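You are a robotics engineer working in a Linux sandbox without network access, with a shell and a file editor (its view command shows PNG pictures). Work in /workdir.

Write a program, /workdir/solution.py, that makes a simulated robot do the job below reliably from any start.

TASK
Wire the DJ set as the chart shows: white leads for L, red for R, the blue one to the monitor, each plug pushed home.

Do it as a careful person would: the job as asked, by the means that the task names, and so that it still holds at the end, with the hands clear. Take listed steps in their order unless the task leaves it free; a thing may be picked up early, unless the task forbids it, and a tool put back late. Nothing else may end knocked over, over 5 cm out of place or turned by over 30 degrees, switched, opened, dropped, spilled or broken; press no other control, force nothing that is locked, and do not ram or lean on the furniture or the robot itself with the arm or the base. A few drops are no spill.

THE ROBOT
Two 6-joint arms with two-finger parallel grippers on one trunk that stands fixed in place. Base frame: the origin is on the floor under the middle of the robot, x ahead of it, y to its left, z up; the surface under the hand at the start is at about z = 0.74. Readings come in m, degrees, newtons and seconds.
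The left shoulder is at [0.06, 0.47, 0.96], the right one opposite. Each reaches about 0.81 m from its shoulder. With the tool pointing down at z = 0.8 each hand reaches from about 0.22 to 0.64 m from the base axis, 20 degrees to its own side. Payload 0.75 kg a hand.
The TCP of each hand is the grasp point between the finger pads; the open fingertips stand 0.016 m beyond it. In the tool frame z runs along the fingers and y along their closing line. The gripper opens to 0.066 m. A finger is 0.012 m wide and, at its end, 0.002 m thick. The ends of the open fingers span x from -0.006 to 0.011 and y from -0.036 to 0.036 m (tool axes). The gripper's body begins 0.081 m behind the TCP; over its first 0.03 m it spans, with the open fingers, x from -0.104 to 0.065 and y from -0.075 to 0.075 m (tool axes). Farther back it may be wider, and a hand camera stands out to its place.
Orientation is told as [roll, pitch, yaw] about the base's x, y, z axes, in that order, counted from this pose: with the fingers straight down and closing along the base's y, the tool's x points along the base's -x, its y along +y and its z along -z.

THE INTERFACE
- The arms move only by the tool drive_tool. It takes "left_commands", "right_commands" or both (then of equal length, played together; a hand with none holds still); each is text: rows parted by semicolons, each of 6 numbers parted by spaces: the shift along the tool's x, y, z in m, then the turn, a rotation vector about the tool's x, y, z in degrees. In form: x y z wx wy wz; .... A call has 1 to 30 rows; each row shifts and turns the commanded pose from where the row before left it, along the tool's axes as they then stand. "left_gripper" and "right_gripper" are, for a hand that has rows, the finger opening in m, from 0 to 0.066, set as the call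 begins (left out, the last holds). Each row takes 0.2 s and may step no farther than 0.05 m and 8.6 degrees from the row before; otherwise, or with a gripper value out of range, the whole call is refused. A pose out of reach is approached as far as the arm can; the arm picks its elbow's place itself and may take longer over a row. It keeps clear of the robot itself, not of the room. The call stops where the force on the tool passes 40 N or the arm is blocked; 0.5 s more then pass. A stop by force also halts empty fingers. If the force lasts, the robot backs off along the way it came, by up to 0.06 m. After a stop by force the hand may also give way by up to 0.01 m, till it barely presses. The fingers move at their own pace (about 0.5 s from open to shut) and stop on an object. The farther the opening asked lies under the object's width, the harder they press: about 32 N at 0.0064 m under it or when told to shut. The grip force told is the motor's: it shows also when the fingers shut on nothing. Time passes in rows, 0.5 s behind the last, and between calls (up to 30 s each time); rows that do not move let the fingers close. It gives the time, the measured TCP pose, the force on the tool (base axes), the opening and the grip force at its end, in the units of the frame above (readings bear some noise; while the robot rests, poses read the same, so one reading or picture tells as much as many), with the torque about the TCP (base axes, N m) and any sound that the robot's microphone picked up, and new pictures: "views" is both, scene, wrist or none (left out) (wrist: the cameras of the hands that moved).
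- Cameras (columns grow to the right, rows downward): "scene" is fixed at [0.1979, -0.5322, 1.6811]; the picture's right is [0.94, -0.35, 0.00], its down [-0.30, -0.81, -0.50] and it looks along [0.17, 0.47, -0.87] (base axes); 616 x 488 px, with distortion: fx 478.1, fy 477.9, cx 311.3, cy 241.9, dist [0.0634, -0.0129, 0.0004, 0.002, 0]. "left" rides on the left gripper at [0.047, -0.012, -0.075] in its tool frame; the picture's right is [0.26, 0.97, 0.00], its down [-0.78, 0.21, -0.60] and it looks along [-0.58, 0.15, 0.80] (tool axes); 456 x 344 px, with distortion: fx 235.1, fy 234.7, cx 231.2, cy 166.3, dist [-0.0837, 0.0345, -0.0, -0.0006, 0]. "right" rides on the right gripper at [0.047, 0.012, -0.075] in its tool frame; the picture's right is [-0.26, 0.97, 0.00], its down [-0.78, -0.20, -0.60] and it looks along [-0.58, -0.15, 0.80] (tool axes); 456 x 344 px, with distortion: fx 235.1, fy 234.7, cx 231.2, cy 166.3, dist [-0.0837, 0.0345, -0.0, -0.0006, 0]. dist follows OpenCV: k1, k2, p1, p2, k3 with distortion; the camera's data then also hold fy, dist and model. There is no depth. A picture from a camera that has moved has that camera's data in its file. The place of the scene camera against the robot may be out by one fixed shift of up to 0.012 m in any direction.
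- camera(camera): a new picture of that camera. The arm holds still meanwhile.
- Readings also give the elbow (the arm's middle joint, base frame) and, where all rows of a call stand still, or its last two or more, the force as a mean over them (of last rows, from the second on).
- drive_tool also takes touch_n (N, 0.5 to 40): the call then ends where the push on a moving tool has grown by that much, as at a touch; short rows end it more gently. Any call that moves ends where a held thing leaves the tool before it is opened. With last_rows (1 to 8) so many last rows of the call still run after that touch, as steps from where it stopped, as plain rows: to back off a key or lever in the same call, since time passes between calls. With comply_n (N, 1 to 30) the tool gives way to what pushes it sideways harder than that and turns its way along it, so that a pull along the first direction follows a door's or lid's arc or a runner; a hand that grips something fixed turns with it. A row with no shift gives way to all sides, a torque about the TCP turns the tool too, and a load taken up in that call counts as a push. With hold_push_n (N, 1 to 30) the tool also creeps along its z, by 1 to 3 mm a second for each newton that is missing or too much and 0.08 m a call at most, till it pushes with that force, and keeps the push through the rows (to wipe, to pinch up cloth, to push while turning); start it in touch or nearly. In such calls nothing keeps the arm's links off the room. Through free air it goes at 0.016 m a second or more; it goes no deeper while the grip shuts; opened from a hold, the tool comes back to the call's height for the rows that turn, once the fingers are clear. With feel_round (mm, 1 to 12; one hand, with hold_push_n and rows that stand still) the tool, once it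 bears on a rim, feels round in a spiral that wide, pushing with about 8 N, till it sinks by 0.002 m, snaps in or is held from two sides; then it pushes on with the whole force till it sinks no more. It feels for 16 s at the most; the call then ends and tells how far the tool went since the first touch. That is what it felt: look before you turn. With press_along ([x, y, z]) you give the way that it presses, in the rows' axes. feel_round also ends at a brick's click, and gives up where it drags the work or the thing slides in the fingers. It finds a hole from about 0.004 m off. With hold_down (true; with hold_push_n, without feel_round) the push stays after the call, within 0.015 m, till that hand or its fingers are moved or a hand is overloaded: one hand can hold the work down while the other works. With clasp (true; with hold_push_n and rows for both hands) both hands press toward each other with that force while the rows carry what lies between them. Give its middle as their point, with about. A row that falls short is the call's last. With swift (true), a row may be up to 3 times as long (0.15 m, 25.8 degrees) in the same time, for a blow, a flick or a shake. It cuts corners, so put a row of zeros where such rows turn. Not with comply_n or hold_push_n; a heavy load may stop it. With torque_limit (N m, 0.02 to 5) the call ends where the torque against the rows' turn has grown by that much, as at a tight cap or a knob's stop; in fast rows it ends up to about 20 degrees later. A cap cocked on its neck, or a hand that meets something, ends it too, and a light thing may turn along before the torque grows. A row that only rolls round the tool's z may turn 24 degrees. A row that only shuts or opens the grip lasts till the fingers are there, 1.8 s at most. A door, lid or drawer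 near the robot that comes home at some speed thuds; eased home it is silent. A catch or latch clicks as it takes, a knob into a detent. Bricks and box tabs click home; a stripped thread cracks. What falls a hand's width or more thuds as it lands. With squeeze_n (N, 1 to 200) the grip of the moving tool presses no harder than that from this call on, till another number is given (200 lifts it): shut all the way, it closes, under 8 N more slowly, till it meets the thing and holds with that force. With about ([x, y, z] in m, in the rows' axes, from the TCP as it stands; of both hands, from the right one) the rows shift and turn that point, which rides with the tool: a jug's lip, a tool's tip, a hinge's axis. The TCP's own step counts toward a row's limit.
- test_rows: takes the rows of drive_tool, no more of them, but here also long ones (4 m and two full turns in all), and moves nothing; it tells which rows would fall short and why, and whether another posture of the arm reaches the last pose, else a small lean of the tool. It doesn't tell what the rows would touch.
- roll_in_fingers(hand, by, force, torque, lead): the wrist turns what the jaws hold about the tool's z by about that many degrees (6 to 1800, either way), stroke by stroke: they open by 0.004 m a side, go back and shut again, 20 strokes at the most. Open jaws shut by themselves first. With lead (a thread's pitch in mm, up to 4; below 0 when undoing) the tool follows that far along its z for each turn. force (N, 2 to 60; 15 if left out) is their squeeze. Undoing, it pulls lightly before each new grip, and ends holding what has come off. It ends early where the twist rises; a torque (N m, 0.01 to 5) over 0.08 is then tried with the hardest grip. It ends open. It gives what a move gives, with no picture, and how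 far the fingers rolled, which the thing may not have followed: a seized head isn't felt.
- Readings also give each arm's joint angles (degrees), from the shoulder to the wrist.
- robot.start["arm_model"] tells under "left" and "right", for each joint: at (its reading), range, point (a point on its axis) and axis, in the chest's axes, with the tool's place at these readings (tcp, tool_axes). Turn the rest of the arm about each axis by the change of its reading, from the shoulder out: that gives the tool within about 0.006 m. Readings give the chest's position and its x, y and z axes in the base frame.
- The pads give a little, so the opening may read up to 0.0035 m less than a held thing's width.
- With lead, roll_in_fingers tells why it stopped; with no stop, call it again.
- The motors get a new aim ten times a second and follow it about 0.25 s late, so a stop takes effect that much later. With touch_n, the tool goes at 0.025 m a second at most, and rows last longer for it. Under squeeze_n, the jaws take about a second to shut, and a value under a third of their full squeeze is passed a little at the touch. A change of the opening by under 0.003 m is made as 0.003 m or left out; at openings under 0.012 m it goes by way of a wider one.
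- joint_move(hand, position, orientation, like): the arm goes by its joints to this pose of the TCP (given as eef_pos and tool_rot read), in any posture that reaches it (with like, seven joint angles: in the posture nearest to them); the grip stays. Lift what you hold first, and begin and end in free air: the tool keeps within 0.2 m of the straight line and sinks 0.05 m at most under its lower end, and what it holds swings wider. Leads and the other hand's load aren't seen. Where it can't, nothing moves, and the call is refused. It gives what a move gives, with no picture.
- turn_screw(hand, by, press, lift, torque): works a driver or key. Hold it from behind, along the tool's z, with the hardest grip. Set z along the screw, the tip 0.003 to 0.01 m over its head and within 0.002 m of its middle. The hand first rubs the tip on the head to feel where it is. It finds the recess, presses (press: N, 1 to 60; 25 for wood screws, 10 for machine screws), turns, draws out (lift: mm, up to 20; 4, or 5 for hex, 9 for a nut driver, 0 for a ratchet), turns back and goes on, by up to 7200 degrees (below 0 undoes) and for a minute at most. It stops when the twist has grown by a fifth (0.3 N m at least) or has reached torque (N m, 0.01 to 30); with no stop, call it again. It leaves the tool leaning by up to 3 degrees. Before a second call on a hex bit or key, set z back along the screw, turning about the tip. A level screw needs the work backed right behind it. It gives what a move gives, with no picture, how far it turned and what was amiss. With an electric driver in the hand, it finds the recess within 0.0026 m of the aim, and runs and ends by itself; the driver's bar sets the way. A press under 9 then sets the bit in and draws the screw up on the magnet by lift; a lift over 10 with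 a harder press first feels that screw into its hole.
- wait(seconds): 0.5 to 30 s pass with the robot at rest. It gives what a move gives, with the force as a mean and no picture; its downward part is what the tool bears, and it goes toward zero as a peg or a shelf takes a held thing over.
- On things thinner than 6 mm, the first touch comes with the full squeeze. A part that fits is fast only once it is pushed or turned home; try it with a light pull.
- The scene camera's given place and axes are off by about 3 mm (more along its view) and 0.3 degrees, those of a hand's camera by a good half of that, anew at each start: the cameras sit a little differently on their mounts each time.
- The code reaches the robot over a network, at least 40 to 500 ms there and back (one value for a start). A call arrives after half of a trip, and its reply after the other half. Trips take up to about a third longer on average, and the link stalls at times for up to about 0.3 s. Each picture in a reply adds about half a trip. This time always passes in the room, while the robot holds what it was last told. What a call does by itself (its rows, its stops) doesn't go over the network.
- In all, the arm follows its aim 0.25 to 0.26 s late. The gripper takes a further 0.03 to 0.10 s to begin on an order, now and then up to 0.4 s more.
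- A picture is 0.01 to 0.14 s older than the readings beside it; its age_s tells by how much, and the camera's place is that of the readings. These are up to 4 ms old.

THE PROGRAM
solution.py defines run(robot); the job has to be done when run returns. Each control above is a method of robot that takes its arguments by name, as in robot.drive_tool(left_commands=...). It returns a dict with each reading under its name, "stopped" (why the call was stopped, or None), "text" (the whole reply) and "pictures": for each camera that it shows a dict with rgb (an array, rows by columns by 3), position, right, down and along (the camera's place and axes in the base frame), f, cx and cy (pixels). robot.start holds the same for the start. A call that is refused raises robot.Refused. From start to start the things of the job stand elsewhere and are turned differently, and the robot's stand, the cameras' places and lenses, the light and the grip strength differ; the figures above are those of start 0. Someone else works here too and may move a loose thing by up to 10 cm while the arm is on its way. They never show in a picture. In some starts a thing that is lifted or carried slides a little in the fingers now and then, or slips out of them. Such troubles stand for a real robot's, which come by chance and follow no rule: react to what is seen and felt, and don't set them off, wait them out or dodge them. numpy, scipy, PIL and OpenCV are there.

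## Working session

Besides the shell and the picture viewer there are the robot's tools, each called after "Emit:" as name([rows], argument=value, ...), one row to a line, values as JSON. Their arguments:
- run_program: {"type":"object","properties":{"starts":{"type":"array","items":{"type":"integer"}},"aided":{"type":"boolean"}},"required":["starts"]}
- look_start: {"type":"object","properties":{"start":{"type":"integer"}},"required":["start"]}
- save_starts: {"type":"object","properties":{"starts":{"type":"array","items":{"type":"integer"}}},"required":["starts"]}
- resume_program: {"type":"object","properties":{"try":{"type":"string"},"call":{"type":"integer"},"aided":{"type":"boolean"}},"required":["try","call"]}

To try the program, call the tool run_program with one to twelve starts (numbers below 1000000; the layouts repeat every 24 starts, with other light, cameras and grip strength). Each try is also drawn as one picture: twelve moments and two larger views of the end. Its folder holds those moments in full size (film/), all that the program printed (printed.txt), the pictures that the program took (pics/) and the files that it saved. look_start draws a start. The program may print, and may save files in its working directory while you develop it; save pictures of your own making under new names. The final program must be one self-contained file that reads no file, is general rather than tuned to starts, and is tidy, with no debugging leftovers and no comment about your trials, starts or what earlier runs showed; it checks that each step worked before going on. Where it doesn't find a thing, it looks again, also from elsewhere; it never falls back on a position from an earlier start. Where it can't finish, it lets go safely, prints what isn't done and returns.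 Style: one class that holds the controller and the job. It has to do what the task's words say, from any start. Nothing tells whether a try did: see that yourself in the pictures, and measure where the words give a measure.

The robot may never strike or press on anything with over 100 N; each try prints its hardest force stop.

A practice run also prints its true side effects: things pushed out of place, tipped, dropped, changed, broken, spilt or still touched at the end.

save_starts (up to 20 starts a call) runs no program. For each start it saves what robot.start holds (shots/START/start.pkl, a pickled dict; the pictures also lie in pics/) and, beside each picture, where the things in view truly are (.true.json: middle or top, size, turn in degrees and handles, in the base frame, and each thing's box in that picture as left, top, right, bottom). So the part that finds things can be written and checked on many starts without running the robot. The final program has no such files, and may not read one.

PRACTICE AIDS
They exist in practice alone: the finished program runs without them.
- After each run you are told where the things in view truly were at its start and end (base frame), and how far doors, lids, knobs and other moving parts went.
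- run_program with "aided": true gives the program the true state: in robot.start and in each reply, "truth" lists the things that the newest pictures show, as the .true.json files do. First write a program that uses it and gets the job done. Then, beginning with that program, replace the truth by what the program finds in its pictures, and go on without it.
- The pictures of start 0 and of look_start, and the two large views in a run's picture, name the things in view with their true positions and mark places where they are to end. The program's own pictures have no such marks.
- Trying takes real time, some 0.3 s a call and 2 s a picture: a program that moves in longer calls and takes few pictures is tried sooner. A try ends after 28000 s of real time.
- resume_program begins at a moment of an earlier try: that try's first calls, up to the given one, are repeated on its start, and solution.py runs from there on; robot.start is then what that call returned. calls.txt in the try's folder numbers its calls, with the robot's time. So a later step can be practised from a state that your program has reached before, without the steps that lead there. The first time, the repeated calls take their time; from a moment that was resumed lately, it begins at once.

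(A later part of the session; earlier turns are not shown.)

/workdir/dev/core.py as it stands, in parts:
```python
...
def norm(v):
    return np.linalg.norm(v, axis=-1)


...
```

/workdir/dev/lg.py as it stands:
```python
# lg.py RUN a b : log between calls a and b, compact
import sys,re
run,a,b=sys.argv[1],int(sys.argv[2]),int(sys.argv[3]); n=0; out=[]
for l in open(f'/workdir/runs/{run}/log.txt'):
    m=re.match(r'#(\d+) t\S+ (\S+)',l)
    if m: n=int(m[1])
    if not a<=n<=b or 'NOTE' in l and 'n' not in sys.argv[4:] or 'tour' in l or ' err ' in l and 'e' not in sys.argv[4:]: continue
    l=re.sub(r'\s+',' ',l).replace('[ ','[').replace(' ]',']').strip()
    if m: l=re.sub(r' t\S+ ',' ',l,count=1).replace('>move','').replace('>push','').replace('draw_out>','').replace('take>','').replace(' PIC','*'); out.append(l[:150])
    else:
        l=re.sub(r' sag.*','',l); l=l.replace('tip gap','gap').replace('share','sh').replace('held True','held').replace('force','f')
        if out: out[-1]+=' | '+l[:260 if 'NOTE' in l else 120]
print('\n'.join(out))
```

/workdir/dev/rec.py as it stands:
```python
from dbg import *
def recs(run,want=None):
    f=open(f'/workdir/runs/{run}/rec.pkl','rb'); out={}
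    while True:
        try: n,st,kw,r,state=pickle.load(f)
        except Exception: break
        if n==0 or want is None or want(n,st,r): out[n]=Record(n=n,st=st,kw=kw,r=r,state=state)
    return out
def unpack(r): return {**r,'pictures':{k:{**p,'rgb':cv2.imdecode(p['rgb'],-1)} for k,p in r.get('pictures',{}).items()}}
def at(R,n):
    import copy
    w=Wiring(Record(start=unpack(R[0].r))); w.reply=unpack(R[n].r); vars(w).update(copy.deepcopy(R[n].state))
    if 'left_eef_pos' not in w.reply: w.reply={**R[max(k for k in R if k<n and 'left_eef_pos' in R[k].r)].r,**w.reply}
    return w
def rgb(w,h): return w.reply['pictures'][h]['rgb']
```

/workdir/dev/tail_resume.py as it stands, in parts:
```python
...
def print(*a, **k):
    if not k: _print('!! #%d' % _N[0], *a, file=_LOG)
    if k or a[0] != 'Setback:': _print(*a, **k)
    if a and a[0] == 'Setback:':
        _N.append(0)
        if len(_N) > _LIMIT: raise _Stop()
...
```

```bash
cd /workdir/dev; python3 ov.py 037_start11 | cut -c1-1500; grep -n -E "NOTE|== " ../runs/037_start11/log.txt | cut -c1-260 | head -50
```

```text
-- 037_start11 aR^ pL^ pL^ aL^ MON^ MON^ aL^ bR^ pR^ pR^ bR^ aL^ bL^ bL* bL^ bL* bL^ bL* bR^ bL^ 1L 1L 1L* 2R~ 2R 1L 2L mR BOO 1R mL aR aL MON bR~bL bR pL pR~ pR bL bL bL* bL
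    #182 bL:515,-370,-92 draw | #182 a white plug is out of reach
    #185 bL:515,-368,95 tug | #185 the cord of a white plug is out of reach
    #188 bL:515,-370,94 draw | #188 a white plug is out of reach
    #191 bL:515,-370,94 tug | #191 the cord of a white plug is out of reach
    #194 bL:515,-368,-84 draw | #194 a white plug is out of reach
    #197 bL:515,-369,-86 tug
    #242 1L:510,27,-76 e-1.99 | #243 a white moved
    #246 1L:510,27,-74 e-2.00 | #247 a white moved
    #250 1L:510,28,-74 tug
    #678 bL:360,-166,-135 e0.56 | #681 a white moved
    #691 bL:361,-165,-133 e0.51 | #694 a white moved
    #715 bL:361,-165,-135 tug
    #725 bL:373,55,53 e0.93 | #734 misgrip white
13:  NOTE MON:324,269,89 aL:300,368,88 aR:251,306,87 1L:438,249,93 1R:226,-243,-92 BOO:303,-277,-95 mL:271,-180,-85 mR:382,321,93 2L:463,-373,-94 2R:404,-343,-98 bL:316,146,120 bR:410,-227,-86 pL:494,-296,-85 pR:496,196,78
24:== PAIRS MON:324,269,89 aL:316,146,120 aR:251,306,87 1L:463,-373,-94 1R:226,-243,-92 BOO:303,-277,-95 mL:300,368,88 mR:382,321,93 2L:438,249,93 2R:496,196,78 bL:494,-296,-85 bR:404,-343,-98 pL:271,-180,-85 pR:410,-227,-86 mixer [524.3 -33.7 783.9]
25:== NEXT #11 aR:251,306,87 draw missing
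28:  NOTE aR:250,307,87 1R:226,-243,-92 mR:382,321,93 2R:496,196,78 bR:404,-343,-98 pR:410,-227,-86
39:== LAID aR:244,516,90? mate 1R:231,-30,-91?
43:  NOTE MON:323,268,89 aL:316,146,120 aR:245,517,91 1L:464,-373,-94 1R:232,-29,-90 BOO:303,-277,-95 mL:300,368,88 mR:381,321,93 2L:438,249,93 2R:495,196,78 bL:494,-295,-86 bR:405,-343,-98 pL:271,-180,-85 pR:411,-227,-87
44:== NEXT #24 pL:271,-180,-85 draw missing
47:  NOTE aL:316,146,120 1L:464,-373,-94 mL:300,368,88 2L:438,249,93 bL:494,-295,-86 pL:271,-180,-85
58:== LAID pL:289,-405,-90? mate mL:297,142,89?
62:  NOTE MON:323,268,89 aL:316,146,120 aR:245,518,91 1L:464,-374,-94 1R:232,-29,-90 BOO:303,-278,-95 mL:280,141,90 mR:382,321,93 2L:438,249,94 2R:495,196,79 bL:492,-293,-85 bR:404,-343,-98 pL:285,-409,-88 pR:410,-227,-87
63:== NEXT #37 pL:285,-409,-88 draw missing
66:  NOTE aL:316,146,120 1L:464,-374,-94 mL:280,141,90 2L:438,249,94 bL:492,-293,-85 pL:286,-407,-87
77:== LAID pL:289,-629,-90? mate mL:282,-82,91?
81:  NOTE MON:324,268,89 aL:317,145,119 aR:244,518,91 1L:464,-374,-94 1R:232,-29,-90 BOO:303,-278,-95 mL:281,-84,90 mR:382,320,93 2L:438,248,93 2R:496,195,78 bL:492,-294,-85 bR:404,-343,-98 pL:289,-629,-90? pR:410,-227,-87
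84:  NOTE aL:317,145,119 1L:464,-374,-94 mL:281,-84,90 2L:438,248,93 bL:492,-294,-85 pL:288,-634,-91
85:== NEXT #52 aL:317,145,119 draw missing
88:  NOTE aL:316,143,119 1L:464,-374,-94 mL:281,-84,90 2L:438,248,93 bL:492,-294,-85 pL:288,-634,-91
99:== LAID aL:394,367,90? mate 1L:445,-178,-85?
103:  NOTE MON:324,269,89 aL:395,368,90 aR:244,518,91 1L:447,-178,-83 1R:232,-29,-90 BOO:303,-278,-95 mL:282,-84,90 mR:382,321,93 2L:438,249,93 2R:495,196,77 bL:494,-295,-85 bR:404,-343,-98 pL:288,-634,-91 pR:410,-227,-87
104:== NEXT #65 MON:324,269,89 draw missing
106:  NOTE MON:323,272,90 BOO:303,-278,-95
117:== LAID MON:319,417,90? mate BOO:306,-130,-91?
121:  NOTE MON:321,415,90 aL:395,368,91 aR:244,517,91 1L:446,-178,-83 1R:232,-29,-90 BOO:311,-131,-90 mL:282,-84,90 mR:381,321,93 2L:438,249,93 2R:495,196,79 bL:494,-296,-85 bR:404,-343,-98 pL:288,-634,-91 pR:410,-227,-87
122:== NEXT #77 MON:321,415,90 draw missing
124:  NOTE MON:321,417,90 BOO:311,-131,-90
135:== LAID MON:319,541,90? mate BOO:312,-6,-91?
139:  NOTE MON:321,543,91 aL:395,368,91 aR:245,517,91 1L:446,-178,-83 1R:232,-29,-90 BOO:312,-6,-91? mL:282,-84,89 mR:382,321,93 2L:438,249,94 2R:495,196,77 bL:494,-296,-85 bR:404,-343,-98 pL:288,-634,-91 pR:410,-227,-87
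142:  NOTE MON:321,543,91 BOO:315,-0,-90
143:== NEXT #91 aL:395,368,91 draw missing
146:  NOTE aL:395,367,91 1L:446,-178,-83 mL:282,-84,89 2L:438,249,94 bL:494,-296,-85 pL:288,-634,-91
157:== LAID aL:424,541,90? mate 1L:441,-5,-88?
161:  NOTE MON:321,542,91 aL:421,548,88 aR:245,517,91 1L:469,10,-89 1R:232,-29,-90 BOO:315,-0,-90 mL:282,-84,90 mR:382,321,98 2L:437,249,94 2R:495,198,79 bL:494,-295,-85 bR:404,-343,-98 pL:288,-634,-91 pR:410,-227,-87
162:== NEXT #104 bR:404,-343,-98 draw missing
165:  NOTE aR:245,517,91 1R:232,-29,-90 mR:382,321,98 2R:495,198,79 bR:404,-344,-98 pR:410,-227,-87
176:== LAID bR:454,-479,-90? mate 2R:487,67,87?
180:  NOTE MON:321,543,90 aL:420,538,94 aR:245,517,91 1L:473,-10,-83 1R:232,-30,-90 BOO:315,-0,-90 mL:282,-84,90 mR:382,321,98 2L:438,249,97 2R:478,73,77 bL:494,-295,-85 bR:454,-475,-91 pL:288,-634,-91 pR:409,-227,-90
181:== NEXT #117 pR:409,-227,-90 draw missing
184:  NOTE aR:245,517,91 1R:232,-30,-90 mR:382,321,98 2R:478,73,77 bR:454,-475,-91 pR:409,-229,-89
195:== LAID pR:394,-430,-90? mate mR:385,117,91?
199:  NOTE MON:321,543,90 aL:420,538,94 aR:245,518,91 1L:473,-9,-85 1R:232,-29,-90 BOO:315,-0,-90 mL:282,-84,90 mR:390,122,91 2L:438,249,96 2R:478,73,77 bL:494,-295,-85 bR:454,-476,-91 pL:288,-634,-91 pR:393,-428,-89
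200:== NEXT #130 pR:393,-428,-89 draw missing
203:  NOTE aR:245,518,91 1R:232,-29,-90 mR:390,122,91 2R:478,73,77 bR:454,-476,-91 pR:394,-429,-89
214:== LAID pR:394,-629,-90? mate mR:391,-82,90?
218:  NOTE MON:321,543,90 aL:420,538,94 aR:244,518,91 1L:474,-7,-86 1R:232,-29,-90 BOO:315,-0,-90 mL:282,-84,90 mR:388,-79,92 2L:438,249,97 2R:478,72,77 bL:494,-296,-85 bR:453,-476,-91 pL:288,-634,-91 pR:392,-630,-88
219:== NEXT #143 bR:453,-476,-91 draw missing
222:  NOTE aR:244,518,91 1R:232,-29,-90 mR:388,-79,92 2R:478,72,77 bR:454,-475,-91 pR:392,-630,-89
233:== LAID bR:454,-629,-90? mate 2R:473,-82,88?
237:  NOTE MON:320,543,91 aL:437,389,96 aR:244,518,91 1L:481,-160,-86 1R:232,-29,-90 BOO:315,-0,-90 mL:282,-84,90 mR:389,-80,91 2L:436,174,91 2R:487,-79,77 bL:514,-370,-93 bR:454,-628,-90 pL:288,-634,-91 pR:392,-630,-88
238:== NEXT #156 aL:437,389,96 draw missing
241:  NOTE aR:244,518,91 1R:232,-29,-90 mR:389,-80,91 2R:487,-79,77 bR:454,-627,-90 pR:393,-630,-88
```

```bash
cd /workdir/dev; awk 'NR>241' ../runs/037_start11/log.txt | grep -E "NOTE.*MON|NOTE.*bL|== (NEXT|LAID|RESULT)|^!!" | cut -c1-215 | awk '/NOTE/{s=""; for(i=2;i<=NF;i++) if ($i ~ /^(bL|2L|aL|1L|pL|mL)/) s=s" "$i; if (s!=p) print "   " s; p=s; next} {print}' | head -90; cat top.py | head -30
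```

```text
    aL:438,389,96 1L:481,-160,-86 mL:282,-84,90 2L:436,174,91 bL:514,-370,-93 pL:288,-634,-91
== LAID aL:454,516,90? mate 1L:476,-30,-88?
== LAID bR:439,-604,-90? mate 2R:487,-79,77
    aL:453,544,126 1L:513,33,-75 mL:283,-84,89 2L:426,175,98 bL:515,-370,-92 pL:288,-634,-91
== NEXT #182 bL:515,-370,-92 draw missing
!! #182 Setback: a white plug is out of reach
    aL:453,544,124 1L:513,33,-75 mL:283,-84,90 2L:427,173,96 bL:515,-368,95 pL:288,-634,-91
== NEXT #185 bL:515,-368,95 tug missing
!! #185 Setback: the cord of a white plug is out of reach
    aL:452,544,125 1L:513,33,-74 mL:283,-84,90 2L:426,175,98 bL:515,-370,94 pL:288,-634,-91
== NEXT #188 bL:515,-370,94 draw missing
!! #188 Setback: a white plug is out of reach
    aL:453,544,126 1L:513,32,-74 mL:283,-84,90 2L:426,174,97 bL:515,-370,94 pL:288,-634,-91
== NEXT #191 bL:515,-370,94 tug missing
!! #191 Setback: the cord of a white plug is out of reach
    aL:453,544,125 1L:513,33,-75 mL:283,-84,90 2L:427,174,96 bL:515,-368,-84 pL:288,-634,-91
== NEXT #194 bL:515,-368,-84 draw missing
!! #194 Setback: a white plug is out of reach
    aL:453,544,126 1L:513,33,-74 mL:282,-84,90 2L:427,173,96 bL:515,-369,-86 pL:288,-634,-91
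== NEXT #197 bL:515,-369,-86 tug missing
    aL:453,544,126 1L:513,33,-75 mL:282,-84,90 2L:417,268,110 bL:405,-235,-69 pL:288,-634,-91
== NEXT #207 bR:441,-502,-82 draw missing
    aL:452,544,126 1L:513,33,-75 mL:282,-84,90 2L:417,268,110 bL:405,-235,-69 pL:288,-634,-91
== LAID bR:454,-629,-90? mate 2R:463,-82,89?
== LAID aL:439,516,90? mate 1L:513,33,-75
    aL:439,529,119 1L:510,28,-76 mL:282,-84,90 2L:426,160,91 bL:455,-389,-88 pL:288,-634,-91
== NEXT #229 bL:455,-389,-88 draw missing
    aL:439,529,119 1L:510,28,-76 mL:282,-84,90 2L:426,160,91 bL:454,-388,-86 pL:288,-634,-91
== LAID bL:349,-629,-90? mate 2L:402,-84,84?
    aL:440,532,120 1L:510,27,-76 mL:282,-84,91 2L:422,-86,89 bL:347,-630,-91 pL:288,-634,-91
== NEXT #242 1L:510,27,-76 ease -1.99 missing
    aL:440,532,120 1L:512,26,-77 mL:282,-84,91 2L:422,-86,89 bL:347,-630,-91 pL:288,-634,-91
!! #243 Setback: a white plug is not where it was
    aL:439,532,120 1L:510,27,-74 mL:282,-84,90 2L:422,-87,87 bL:347,-630,-91 pL:288,-634,-91
== NEXT #246 1L:510,27,-74 ease -2.00 missing
    aL:439,532,120 1L:512,26,-78 mL:282,-84,90 2L:422,-87,87 bL:347,-630,-91 pL:288,-634,-91
!! #247 Setback: a white plug is not where it was
    aL:439,532,120 1L:510,28,-74 mL:282,-84,90 2L:422,-87,88 bL:347,-630,-91 pL:288,-634,-91
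== NEXT #250 1L:510,28,-74 tug missing
    aL:437,525,118 1L:408,33,-54 mL:282,-84,90 2L:422,-87,88 bL:347,-631,-91 pL:288,-634,-91
== NEXT #259 2R:437,-125,70 ease 0.95 missing
== LAID 2R:454,-181,60? mate bR:462,-664,-85
    aL:437,525,117 1L:409,33,-54 mL:282,-84,90 2L:421,-87,86 bL:348,-629,-92 pL:288,-634,-91
== NEXT #272 2R:456,-178,61 ease 0.95 missing
== RESULT CH 2 R home device [521.1 -33.6 785.1]
    aL:437,525,118 1L:408,33,-54 mL:282,-84,90 2L:423,-84,89 bL:356,-626,-101 pL:288,-634,-91
== NEXT #300 1L:408,33,-54 ease 0.97 missing
    aL:437,525,118 1L:410,31,-54 mL:282,-84,90 2L:423,-84,89 bL:356,-626,-101 pL:288,-634,-91
== RESULT CH 1 L home device [523.3 -34.4 785.3]
    aL:435,523,115 mL:282,-84,90 2L:423,-84,90 bL:356,-626,-101 pL:288,-634,-91
== NEXT #326 2L:423,-84,90 ease 0.97 missing
    aL:435,523,115 mL:282,-84,90 2L:423,-83,91 bL:356,-626,-101 pL:288,-634,-91
== RESULT CH 2 L home device [523.9 -33.5 785.9]
    aL:436,523,115 mL:282,-84,90 bL:359,-598,-99 pL:288,-634,-91
== NEXT #353 mR:388,-84,79 ease 0.97 missing
== RESULT MAIN R home device [524.2 -34.5 784.5]
    aL:436,522,114 mL:282,-85,90 bL:359,-593,-97 pL:288,-634,-91
== NEXT #381 BOO:315,-0,-90 ease 0.89 missing
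   
== RESULT BOOTH home device [524.3 -34.5 784.5]
    aL:435,523,116 mL:282,-84,90 bL:360,-593,-97 pL:288,-634,-91
== NEXT #408 1R:232,-29,-90 ease 0.70 missing
== RESULT CH 1 R home device [524.9 -34.6 784.6]
    aL:435,523,115 mL:282,-84,90 bL:359,-593,-97 pL:288,-634,-91
== NEXT #437 mL:282,-84,90 ease 0.91 missing
    aL:435,523,115 mL:282,-83,90 bL:359,-593,-97 pL:288,-634,-91
== RESULT MAIN L home device [521.4 -33.8 786.2]
    aL:436,523,115 bL:359,-593,-97 pL:277,-473,-93
== NEXT #467 aR:241,477,97 ease 0.77 missing
== RESULT DECK A OUT R home device [525.  210.9 785.1]
    aL:436,523,115 bL:359,-593,-97 pL:276,-473,-93
== NEXT #495 aL:436,523,115 ease 0.36 missing
    aL:436,522,115 bL:359,-593,-97 pL:276,-473,-93
== RESULT DECK A OUT L home device [524.5 210.7 786. ]
    bL:359,-593,-97 pL:276,-473,-93
== NEXT #521 MON:314,454,85 ease 0.64 missing
   
== RESULT MONITOR IN home device [470.7 359.3 784.7]
    bL:358,-593,-97 pL:276,-473,-93
== NEXT #547 bR:436,-649,-81 ease 0.93,bL:1.0 missing
    bL:359,-593,-98 pL:276,-473,-93
== LAID bL:331,-231,-90? mate 2L:423,-84,91
    bL:307,-238,-94 pL:277,-471,-93
== NEXT #560 bR:437,-648,-80 ease 0.93 missing
== RESULT DECK B OUT R home device [ 522.1 -278.9  784.2]
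    bL:307,-238,-94? pL:276,-468,-91
== NEXT #602 pL:276,-468,-91 ease 0.85 missing bL:307,-238,-94?
    bL:307,-238,-94? pL:277,-466,-91
== RESULT AMP IN L home device [ 519.5 -429.1  784.6]
    bL:307,-238,-94?
# orthophoto of a survey: top.py RUN:n  (n = last call of a survey; 0 = the last one)
from rec import *
import sys
def ortho(run,n,res=.0016):
    R=recs(run,lambda k,st,r: r.get('pictures') and 'tour' in st and (not n or n-25<k<=n))
    ns=sorted(R)[-3:]; w=at(R,ns[-1]); m=w.devices['mixer'].centre
    g=lattice(np.arange(m[0]+.05,m[0]-.37,-res),np.arange(m[1]+.66,m[1]-.66,-res),[TABLE+.004])[:,:,0]
    acc=np.zeros(g.shape,np.float32); best=np.zeros(g.shape[:2])
    for k in ns:
        w=at(R,k)
        for h in w.reply['pictures']:
            v=w.view(h); u=w.project(v,g); im=cv2.remap(rgb(w,h),u,None,cv2.INTER_LINEAR).astype(np.float32)
            wt=(w.sample(v,g)[...,SEEN]>.99)*unit(v.place-g)[...,2]; s=wt>best; acc[s]=im[s]; best[s]=wt[s]
    im=(255*np.clip(acc/np.percentile(acc,99.5),0,1)**.7).astype(np.uint8)[...,::-1].copy()
    cv2.putText(im,f'{run} #{ns[-1]}',(5,im.shape[0]-6),0,.5,(0,255,255)); return im
if __name__=='__main__':
    ims=[ortho(a.split(':')[0],int(n)) for a in sys.argv[1:] for n in (a.split(':')[1].split(',') if ':' in a else [0])]
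    s=ims[0].shape[1::-1]; sheet([cv2.resize(i,s) for i in ims],'a.png',2 if len(ims)>1 else 1,False)
```

```bash
cd /workdir/dev; awk '/NEXT #602/{f=1} f' ../runs/037_start11/log.txt | grep -E "NOTE|== (NEXT|LAID|RESULT)|^!!" | cut -c1-200 | uniq | head -60; python3 top.py 037_start11:182,547,560,602,678,725
```

```text
== NEXT #602 pL:276,-468,-91 ease 0.85 missing bL:307,-238,-94?
  NOTE bL:307,-238,-94? pL:277,-466,-91
== RESULT AMP IN L home device [ 519.5 -429.1  784.6]
  NOTE bL:307,-238,-94? pR:327,-505,-75
== NEXT #629 pR:327,-505,-75 ease 0.84 missing bL:307,-238,-94?
  NOTE pR:327,-504,-75
== LAID pR:331,-504,-60? mate mR:388,-82,79
  NOTE bL:307,-238,-94? pR:330,-507,-66
== NEXT #643 pR:330,-507,-66 ease 0.83 missing bL:307,-238,-94?
  NOTE pR:331,-507,-66
== RESULT AMP IN R home device [ 519.4 -428.8  784.9]
  NOTE bL:307,-238,-94?
  NOTE bL:360,-166,-135
== NEXT #678 bL:360,-166,-135 ease 0.56 missing
  NOTE bL:360,-166,-135?
!! #681 Setback: a white plug is not where it was
  NOTE bL:360,-166,-135?
  NOTE bL:361,-165,-133
== NEXT #691 bL:361,-165,-133 ease 0.51 missing
  NOTE bL:361,-165,-133?
!! #694 Setback: a white plug is not where it was
  NOTE bL:361,-165,-133?
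  NOTE bL:361,-165,-135
== NEXT #715 bL:361,-165,-135 tug missing
  NOTE bL:373,55,53
== NEXT #725 bL:373,55,53 ease 0.93 missing
  NOTE bL:373,55,53
!! #734 Setback: the fingers did not get a white plug alone
```

View /workdir/v/a.png

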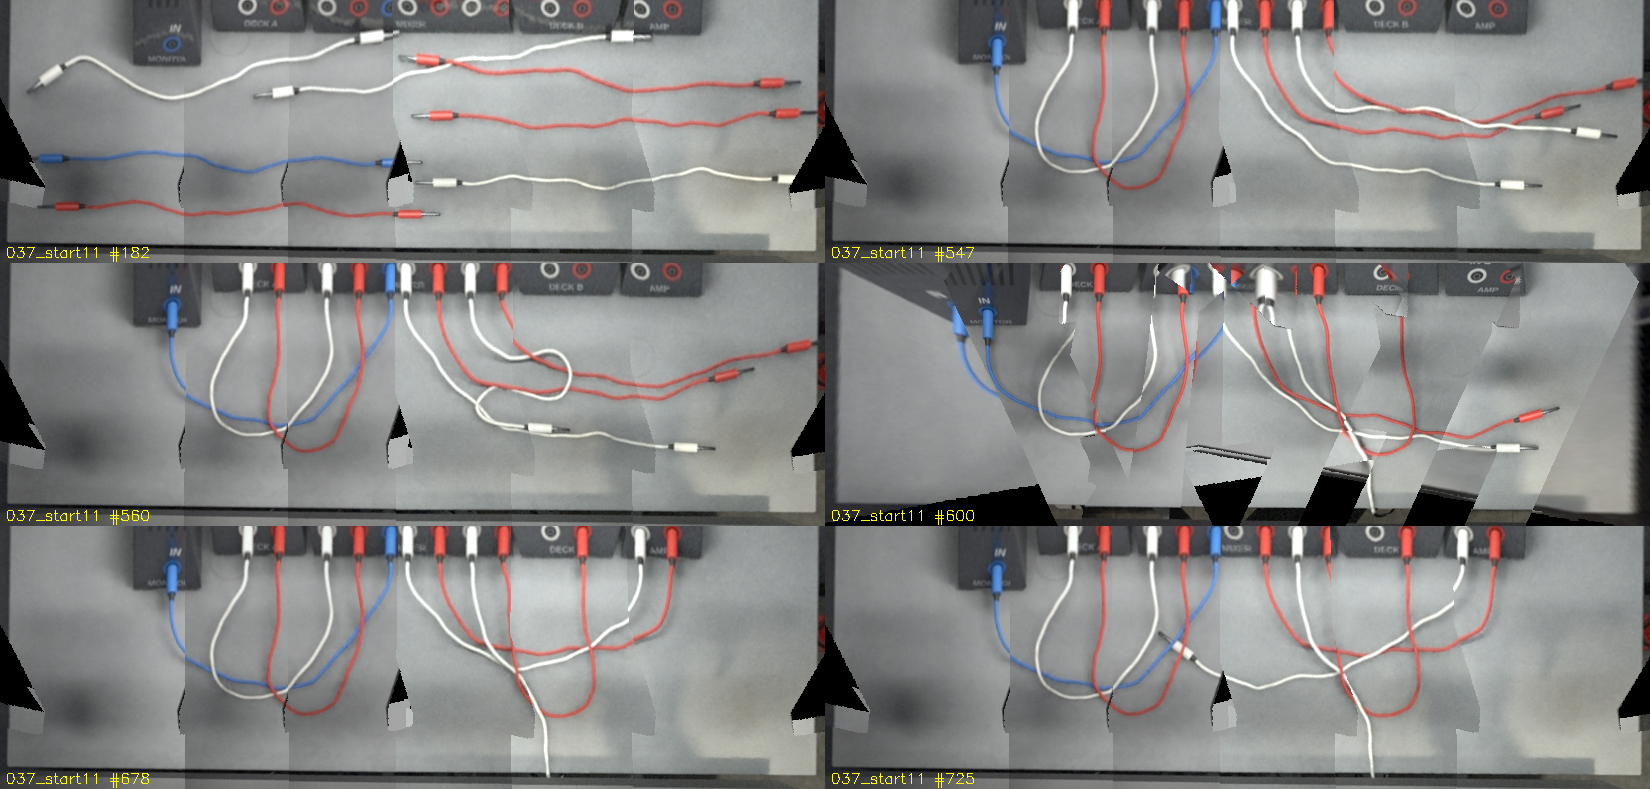

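```bash
cd /workdir/dev; for s in 22 5 6 18 12 4 9 10 14 15 17; do python3 ov.py 037_start$s | cut -c1-220; done; grep -h "STOP" ../runs/037_*/log.txt | cut -c1-170; grep -c "RESULT.* in device" ../runs/037_*/log.txt | tr '\n' ' '; python3 top.py 037_start22 037_start5 037_start6 037_start18 037_start12 037_start4 037_start9 037_start10 037_start14 037_start15 037_start17
```

```text
-- 037_start22 aR^ aR^ pL^ pL^ pL^ MON^ MON^ pR^ pR^ aL^ aL^ bR^ bR^ bL^ 2R 1L 2L mR BOO 1R mL aR aL MON bL bR pL pR
    #36 pL:262,-237,85 draw | #38 a white moved
    #310 mR:338,-82,89 e0.97 | IN
    MAIN R in gap -27.8
    #437 aR:241,483,97 e0.70 | IN
    DECK A OUT R in gap -27.8
    #619 pR:304,-475,-71 e0.87 | #663 All plugs are home.
-- 037_start5 pL^ aR^ pL^ aR^ pL^ aR^ MON^ pR^ aL^ aL^ pR^ bR^ bR^ bL^ bL^ 2R 1L 2L mR 1R~ 1R BOO mL aR aL MON bL bR pL pR
    #285 2L:458,43,89 e0.65 | STOP #306 push_home>push blk | IN
    CH 2 L in gap -19.5
    #628 pR:414,-430,-75 e0.91 | #672 All plugs are home.
-- 037_start6 aR^ aR^ pL^ pL^ MON^ MON^ bR^ bR^ aL^ aL^ pR^ pR^ bL^ bL^ 1L 2R 2L mR BOO 1R mL aR aL MON bL bR pL pR
    #249 2L:461,21,88 e0.68 | STOP #270 push_home>push blk
    #565 pR:339,-389,-75 e0.91 | #609 All plugs are home.
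-- 037_start18 aR^ aR^ pL^ pL^ MON^ aL^ aL^ MON^ pR^ pR^ bR^ aL^ bR^ aL^ bR^ bL^ bL^ 1L 2R 2R~ 2R 2L~ 2L mR BOO 1R mL aR aL MON bL bR pL pR
    #84 aL:386,295,123 draw | #85 a white moved
    #303 2R:492,76,91 e0.14 | STOP #310 take>pick>lift>move blk | #310 a slipped left hand
    #595 bL:411,-405,-96 e0.97 | IN
    DECK B OUT L in gap -24.9
    #694 pR:443,-384,-80 e0.97 | #736 All plugs are home.
-- 037_start12 pL^ MON^ MON^ pL^ MON^ MON^ MON^ aR^ aR^ bR^ bR^ aL^ aL^ bR^ bL^ bL^ 2R 2L 1L 1R BOO mR mL aR aL MON~ MON bL bR pL pR
    #552 MON:276,400,60 e0.64 | IN
    MONITOR IN in gap -26.7
    #685 pR:295,-446,-98 e0.91 | #727 All plugs are home.
-- 037_start4 aR^ aR^ pL^ pL^ pL^ MON^ MON^ pR^ pR^ aL^ aL^ bR^ bR^ bL^ bL^ bL^ bL^ 2R 1L 2L mR BOO 1R mL aR aL MON bL bR pL pR
    #636 pR:323,-481,-75 e0.87 | #678 All plugs are home.
-- 037_start9 aR^ aR^ pL^ pL^ aR^ MON^ MON^ aL^ pR^ pR^ aL^ bR^ bR^ bL^ 2R 1L 2L 1R~ 1R mR BOO mL aR aL MON~ MON bL bR pL pR
    #302 1R:357,-9,-75 e0.97 | STOP #325 push_home>push blk | IN
    CH 1 R in gap -24.7
    #613 pR:321,-493,-80 e0.87 | #657 All plugs are home.
-- 037_start10 pL^ pL^ aR^ pL^ MON^ MON^ pR^ pR^ aL^ bL^ bR^ bR^ 2R 1L 2L~ 2L mR 1R BOO mL aR aL MON bL bR pL pR
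    #576 pR:334,-339,-77 e0.94 | #621 All plugs are home.
-- 037_start14 aR^ aR^ pL^ MON^ pL^ MON^ pL^ pR^ pR^ aL^ aL^ bL^ bL^ bR^ bR^ 2R~ 2R 1L 2L~ 2L mR BOO 1R mL aR aL MON bL bR pL pR
    #240 2R:461,27,98 e0.70 | STOP #261 push_home>push blk | IN
    CH 2 R in gap -26.2
    #512 MON:347,558,68 e0.64 | IN
    MONITOR IN in gap -24.7
    #648 pR:406,-362,-80 e0.95 | #691 All plugs are home.
-- 037_start15 aL^ aR^ aR^ MON^ MON^ pR^ pR^ pL^ pL^ bL^ bL^ bR^ bR^ 2R 2L 1L 1L 1R mL mR BOO aR aL MON bL bR pL~ pR pL
    #240 1L:254,5,-103 e0.84 | #248 misgrip white
    #251 1L:255,19,-106 e0.84 | STOP #277 push_home>push 40 N | IN
    CH 1 L in gap -33.1
    #567 pR:313,-443,-74 e0.85 | STOP #600 push_home>push 40 N | IN
    AMP IN R in gap -21.2
    #620 pL:346,-389,-66 e0.91 | #662 All plugs are home.
-- 037_start17 aR^ aR^ pL^ pL^ MON^ MON^ pR^ pR^ aL^ aL^ bR^ bR^ bL^ bL^ 2R 2L 1L mR BOO 1R mL aR aL MON~ MON bL bR pL pR
    #566 pR:311,-470,-64 e0.87 | #610 All plugs are home.
#261 t891.7 push_home>push r[563.4 -34.4 792.4] F[-5 -3  0] o0.0   STOP stopped in row 6 (right hand): the held thing left the tool; the commanded pose is now the measure
#277 t887.1 push_home>push l[517.2 100.6 802.7] F[-4  2  5] o12.5   STOP stopped in row 4 (left hand): the force on the tool passed its limit at 40 N (the readings are fr
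#600 t1697.7 push_home>push r[ 512.  -461.7  798.3] F[-3  1  4] o12.5   STOP stopped in row 5 (right hand): the force on the tool passed its limit at 40 N (the readings a
#310 t1126.6 take>pick>lift>move l[495.1  45.1 763.7] F[ 4 -4  0] o0.0 PIC  STOP stopped in row 3 (left hand): the held thing left the tool; the commanded pose is now the
#306 t888.4 push_home>push r[517.  -44.4 810.7] F[-1 -1  0] o0.0   STOP stopped in row 3 (right hand): the held thing left the tool; the commanded pose is now the measure
#270 t887.8 push_home>push r[512.4 -12.2 815. ] F[3 3 2] o0.0  HEARD snap STOP stopped in row 5 (right hand): the held thing left the tool; the commanded pose is now the 
#325 t902.7 push_home>push l[520.1  66.5 809.7] F[-1  1  0] o0.0   STOP stopped in row 5 (left hand): the held thing left the tool; the commanded pose is now the measured
../runs/037_start10/log.txt:0 ../runs/037_start11/log.txt:0 ../runs/037_start12/log.txt:1 ../runs/037_start14/log.txt:2 ../runs/037_start15/log.txt:2 ../runs/037_start17/log.txt:0 ../runs/037_start18/log.txt:1 ../runs/037_start22/log.txt:2 ../runs/037_start4/log.txt:0 ../runs/037_start5/log.txt:1 ../runs/037_start6/log.txt:0 ../runs/037_start9/log.txt:1 
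```

View /workdir/v/a.png

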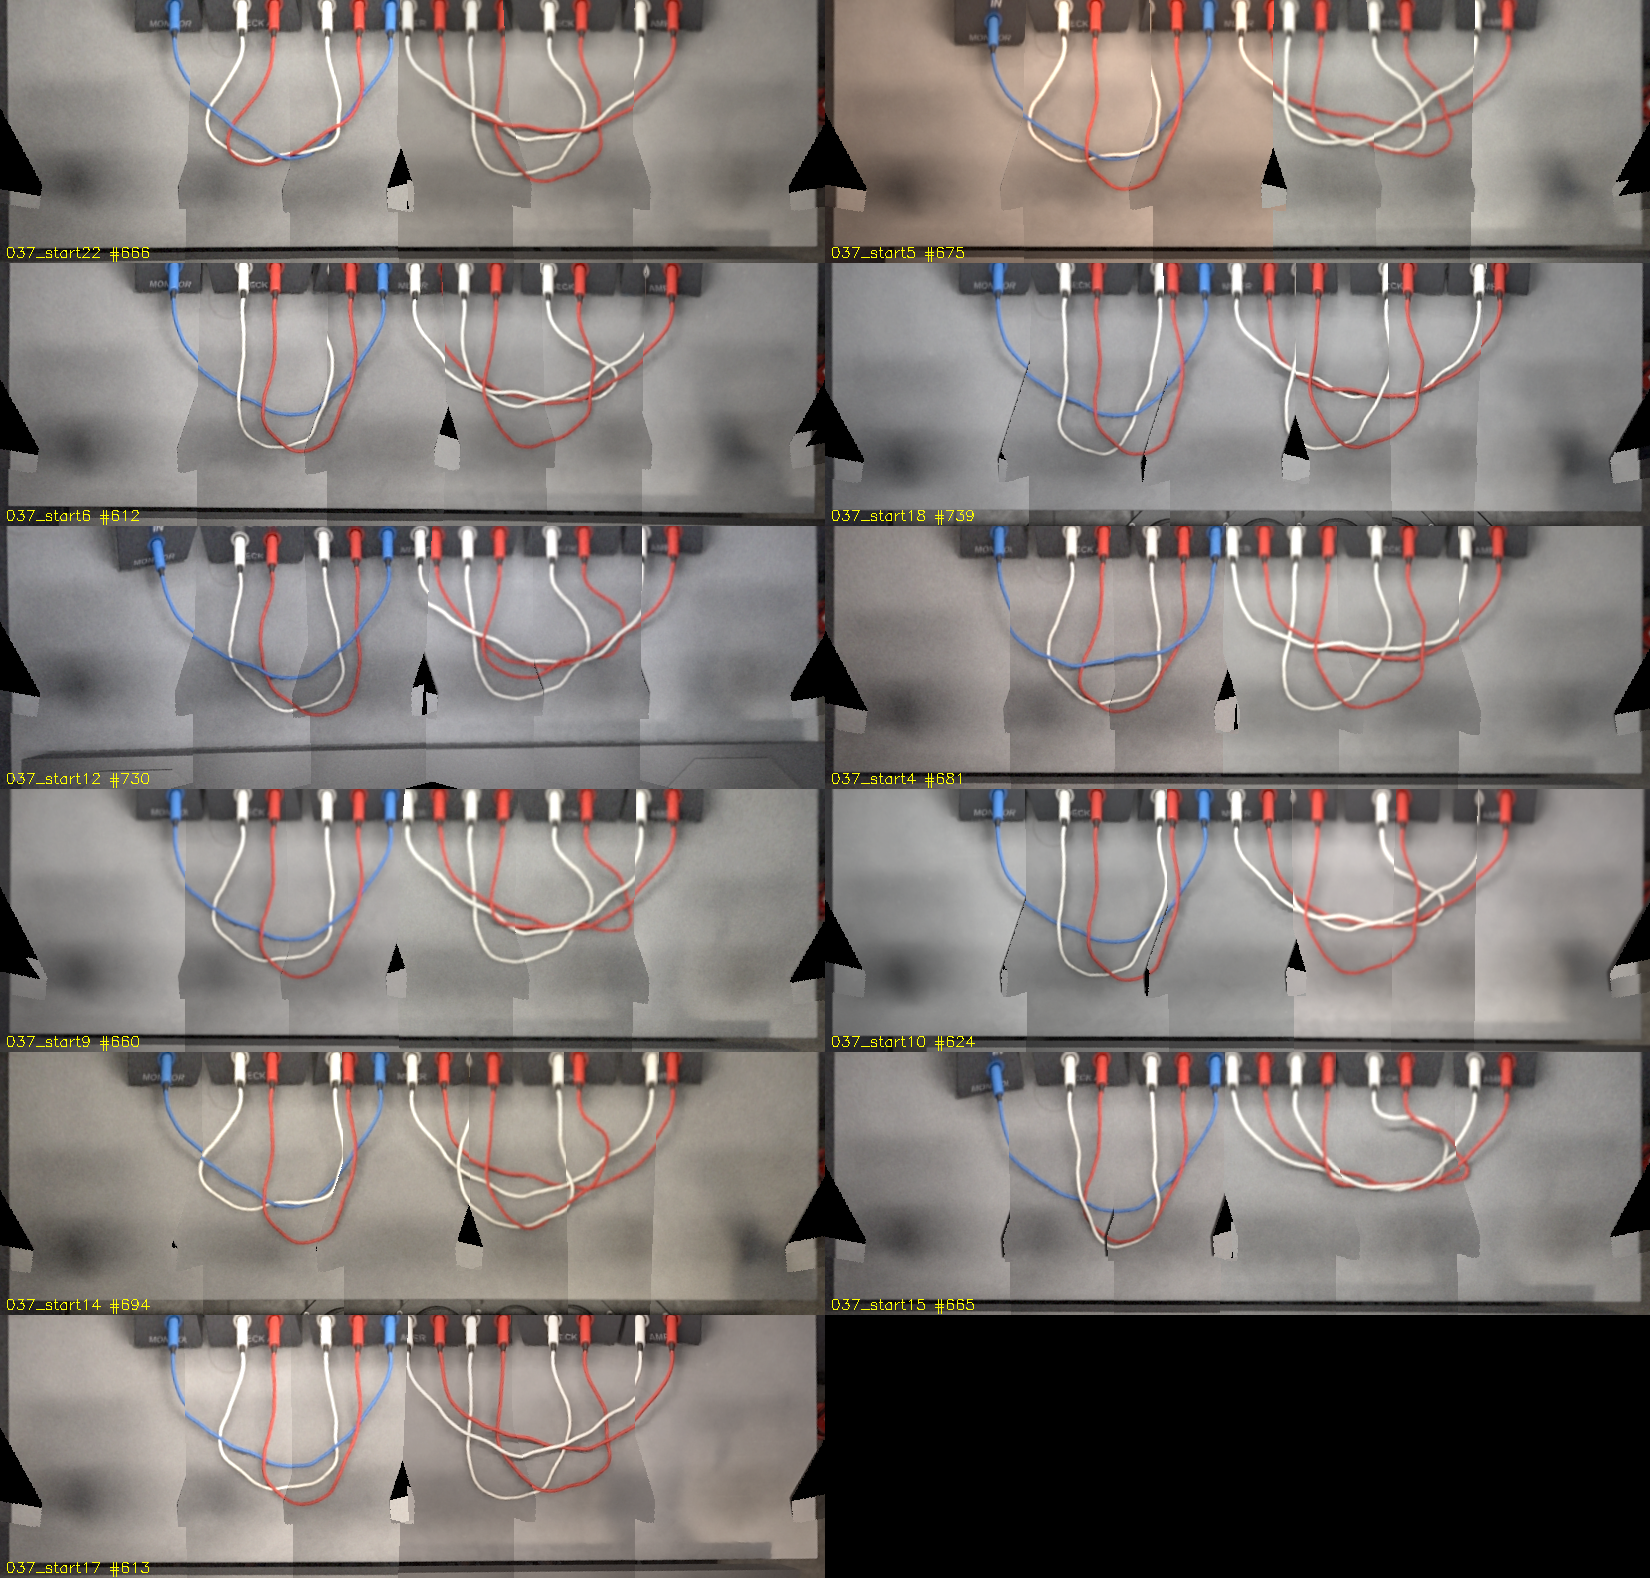

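```bash
cd /workdir/dev; for a in "5 306" "6 270" "9 325" "14 261" "15 277" "15 600"; do set -- $a; echo "-- $a"; python3 lg.py 037_start$1 $(($2-22)) $(($2+1)) | grep -E "push_home|line_up.*-> " | cut -c1-215 | sed -e 's/ | ring[^|]*|/ |/' | (head -1; tail -5); done
```

```text
-- 5 306
#294 line_up r[460.4 -26.4 802.7] F[-5 -6 1] o11.5* | held [2.7 -0.2 19.7] tilt 24.5 yaw 0.3 tip [-40.3 0.1 39.4] sh 0.79 | gap 11.2 miss [0. -0.5 -0.1] -> 0.12217
-- 6 270
#258 line_up r[458.2 -6.4 806.9] F[-4 -6 0] o12.2* | held [3.7 -0.3 16.] tilt 17.1 yaw 0.0 tip [-41.5 -0.3 29.9] sh 0.86 | gap 13.0 miss [0. 1.4 0.5] -> 0.1221730
-- 9 325
#311 line_up l[468.9 68.2 799.1] F[-6 6 1] o12.3* | held [5.7 0.4 15.1] tilt 23.4 yaw -0.2 tip [-37.7 0.2 33.9] sh 0.81 | gap 11.3 miss [0. 1.1 0.6] -> 0.0
-- 14 261
#249 line_up r[509.2 -17. 803.3] F[-6 -7 2] o12.5* | held [3.5 0.1 18.8] tilt 29.6 yaw 0.4 tip [-37.7 0.4 42.2] sh 0.91 | gap 9.3 miss [0. -0.6 2.5] -> 0.36651914
-- 15 277
#259 line_up l[473.2 101.3 802.2] F[-4 4 2] o12.5* | held [14.4 1.2 10.2] tilt 25.1 yaw -0.9 tip [-28.4 0.4 30.3] sh 0.75 | gap 12.3 miss [0. 1.3 0.5] -> 0.0
-- 15 600
#585 push_home r[466.5 -443.5 795.3] F[-14 1 4] o12.5 | gap -15.4 miss [0. 0.1 -0.7] f 4
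```

```bash
cd /workdir/dev; cat > t39.py <<'EOF'
# per push_home: held depth, roll, number of wiggles, outcome
import re,glob,sys
import numpy as np
for pat in sys.argv[1:]:
    rows=[]
    for d in sorted(glob.glob('../runs/%s_*'%pat)):
        L=open(d+'/log.txt').read().split('\n'); held=None; cur=None
        for l in L:
            m=re.match(r'  held (\w+) \[\s*(\S+)\s+(\S+)\s+(\S+?)\s*\] tilt (\S+)',l)
            if m:
                held=[float(m[k]) for k in (2,3,4,5)]
                if cur: cur['h1']=held
            if l.startswith('#') and 'push_home' in l.split(' ')[2]:
                if not cur: cur=dict(h0=held,h1=held,f=[],pop=False,stop=False)
                cur['pop']|='left the tool' in l; cur['stop']|='STOP' in l
            m=re.match(r'  tip gap.*force (\d+)',l)
            if m and cur: cur['f'].append(int(m[1]))
            if l.startswith('== RESULT') and cur:
                t=np.radians(cur['h0'][3]); c=np.array(cur['h0'][:3]); depth=(c-[4.5,0,11])@[np.sin(t),0,np.cos(t)]
                rows.append((depth,max(cur['f'],default=0),sum(f>=16 for f in cur['f']),cur['pop'],cur['stop'],' home ' in l,np.linalg.norm(np.subtract(cur['h1'],cur['h0'])[:3]),d[-12:]+l[9:24])); cur=None
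    print(pat,len(rows),'home',sum(r[5] for r in rows),'pop',sum(r[3] for r in rows),'stop',sum(r[4] for r in rows),'depth pct',np.percentile([r[0] for r in rows],[5,25,50,75,95]).round(1),'maxf',np.unique([r[1] for r in rows],return_counts=True))
    for r in rows:
        if not r[5] or r[4]: print('   depth %.1f maxf %d n16 %d pop %d stop %d home %d slid %.1f %s'%r)
EOF
python3 t39.py 030 037
```

```text
030 158 home 149 pop 1 stop 6 depth pct [-2.1 -0.8  0.2  1.4  3.8] maxf (array([ 4,  8, 12, 16, 20, 24, 28, 32, 36]), array([ 2, 16, 44, 58, 24,  5,  3,  4,  2]))
   depth 0.7 maxf 28 n16 4 pop 0 stop 1 home 0 slid 0.1 s/030_start0 MAIN L in devi
   depth 5.3 maxf 16 n16 3 pop 1 stop 1 home 0 slid 0.0 s/030_start1 CH 2 R in devi
   depth 0.3 maxf 32 n16 5 pop 0 stop 1 home 0 slid 0.0 /030_start12 MAIN L in devi
   depth 2.5 maxf 32 n16 5 pop 0 stop 1 home 0 slid 1.3 /030_start16 MAIN L in devi
   depth 1.7 maxf 32 n16 10 pop 0 stop 0 home 0 slid 10.1 /030_start21 AMP IN R in de
   depth 1.3 maxf 36 n16 8 pop 0 stop 0 home 0 slid 3.5 /030_start22 MAIN R in devi
   depth -0.0 maxf 20 n16 7 pop 0 stop 1 home 0 slid 2.1 s/030_start3 AMP IN R in de
   depth 0.6 maxf 28 n16 6 pop 0 stop 1 home 0 slid 6.4 s/030_start7 CH 2 L in devi
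   depth 1.8 maxf 36 n16 6 pop 0 stop 0 home 0 slid 1.1 s/030_start8 MAIN R in devi
037 167 home 157 pop 4 stop 6 depth pct [-1.8 -0.6  0.4  1.8  4.6] maxf (array([ 4,  8, 12, 16, 24]), array([  3,  19,  38, 106,   1]))
   depth 3.5 maxf 16 n16 4 pop 0 stop 0 home 0 slid 11.8 /037_start12 MONITOR IN in 
   depth 6.3 maxf 16 n16 2 pop 1 stop 1 home 0 slid 0.0 /037_start14 CH 2 R in devi
   depth -0.6 maxf 16 n16 3 pop 0 stop 0 home 0 slid 0.1 /037_start14 MONITOR IN in 
   depth 3.5 maxf 24 n16 6 pop 0 stop 1 home 0 slid 6.2 /037_start15 CH 1 L in devi
   depth -0.0 maxf 16 n16 8 pop 0 stop 1 home 0 slid 6.3 /037_start15 AMP IN R in de
   depth 0.4 maxf 16 n16 2 pop 0 stop 0 home 0 slid 11.1 /037_start18 DECK B OUT L i
   depth 1.0 maxf 16 n16 6 pop 0 stop 0 home 0 slid 10.5 /037_start22 MAIN R in devi
   depth 3.7 maxf 16 n16 2 pop 0 stop 0 home 0 slid 12.5 /037_start22 DECK A OUT R i
   depth 7.2 maxf 16 n16 1 pop 1 stop 1 home 0 slid 0.0 s/037_start5 CH 2 L in devi
   depth 4.5 maxf 16 n16 2 pop 1 stop 1 home 1 slid 0.0 s/037_start6 CH 2 L home de
   depth 4.2 maxf 16 n16 3 pop 1 stop 1 home 0 slid 0.0 s/037_start9 CH 1 R in devi
```

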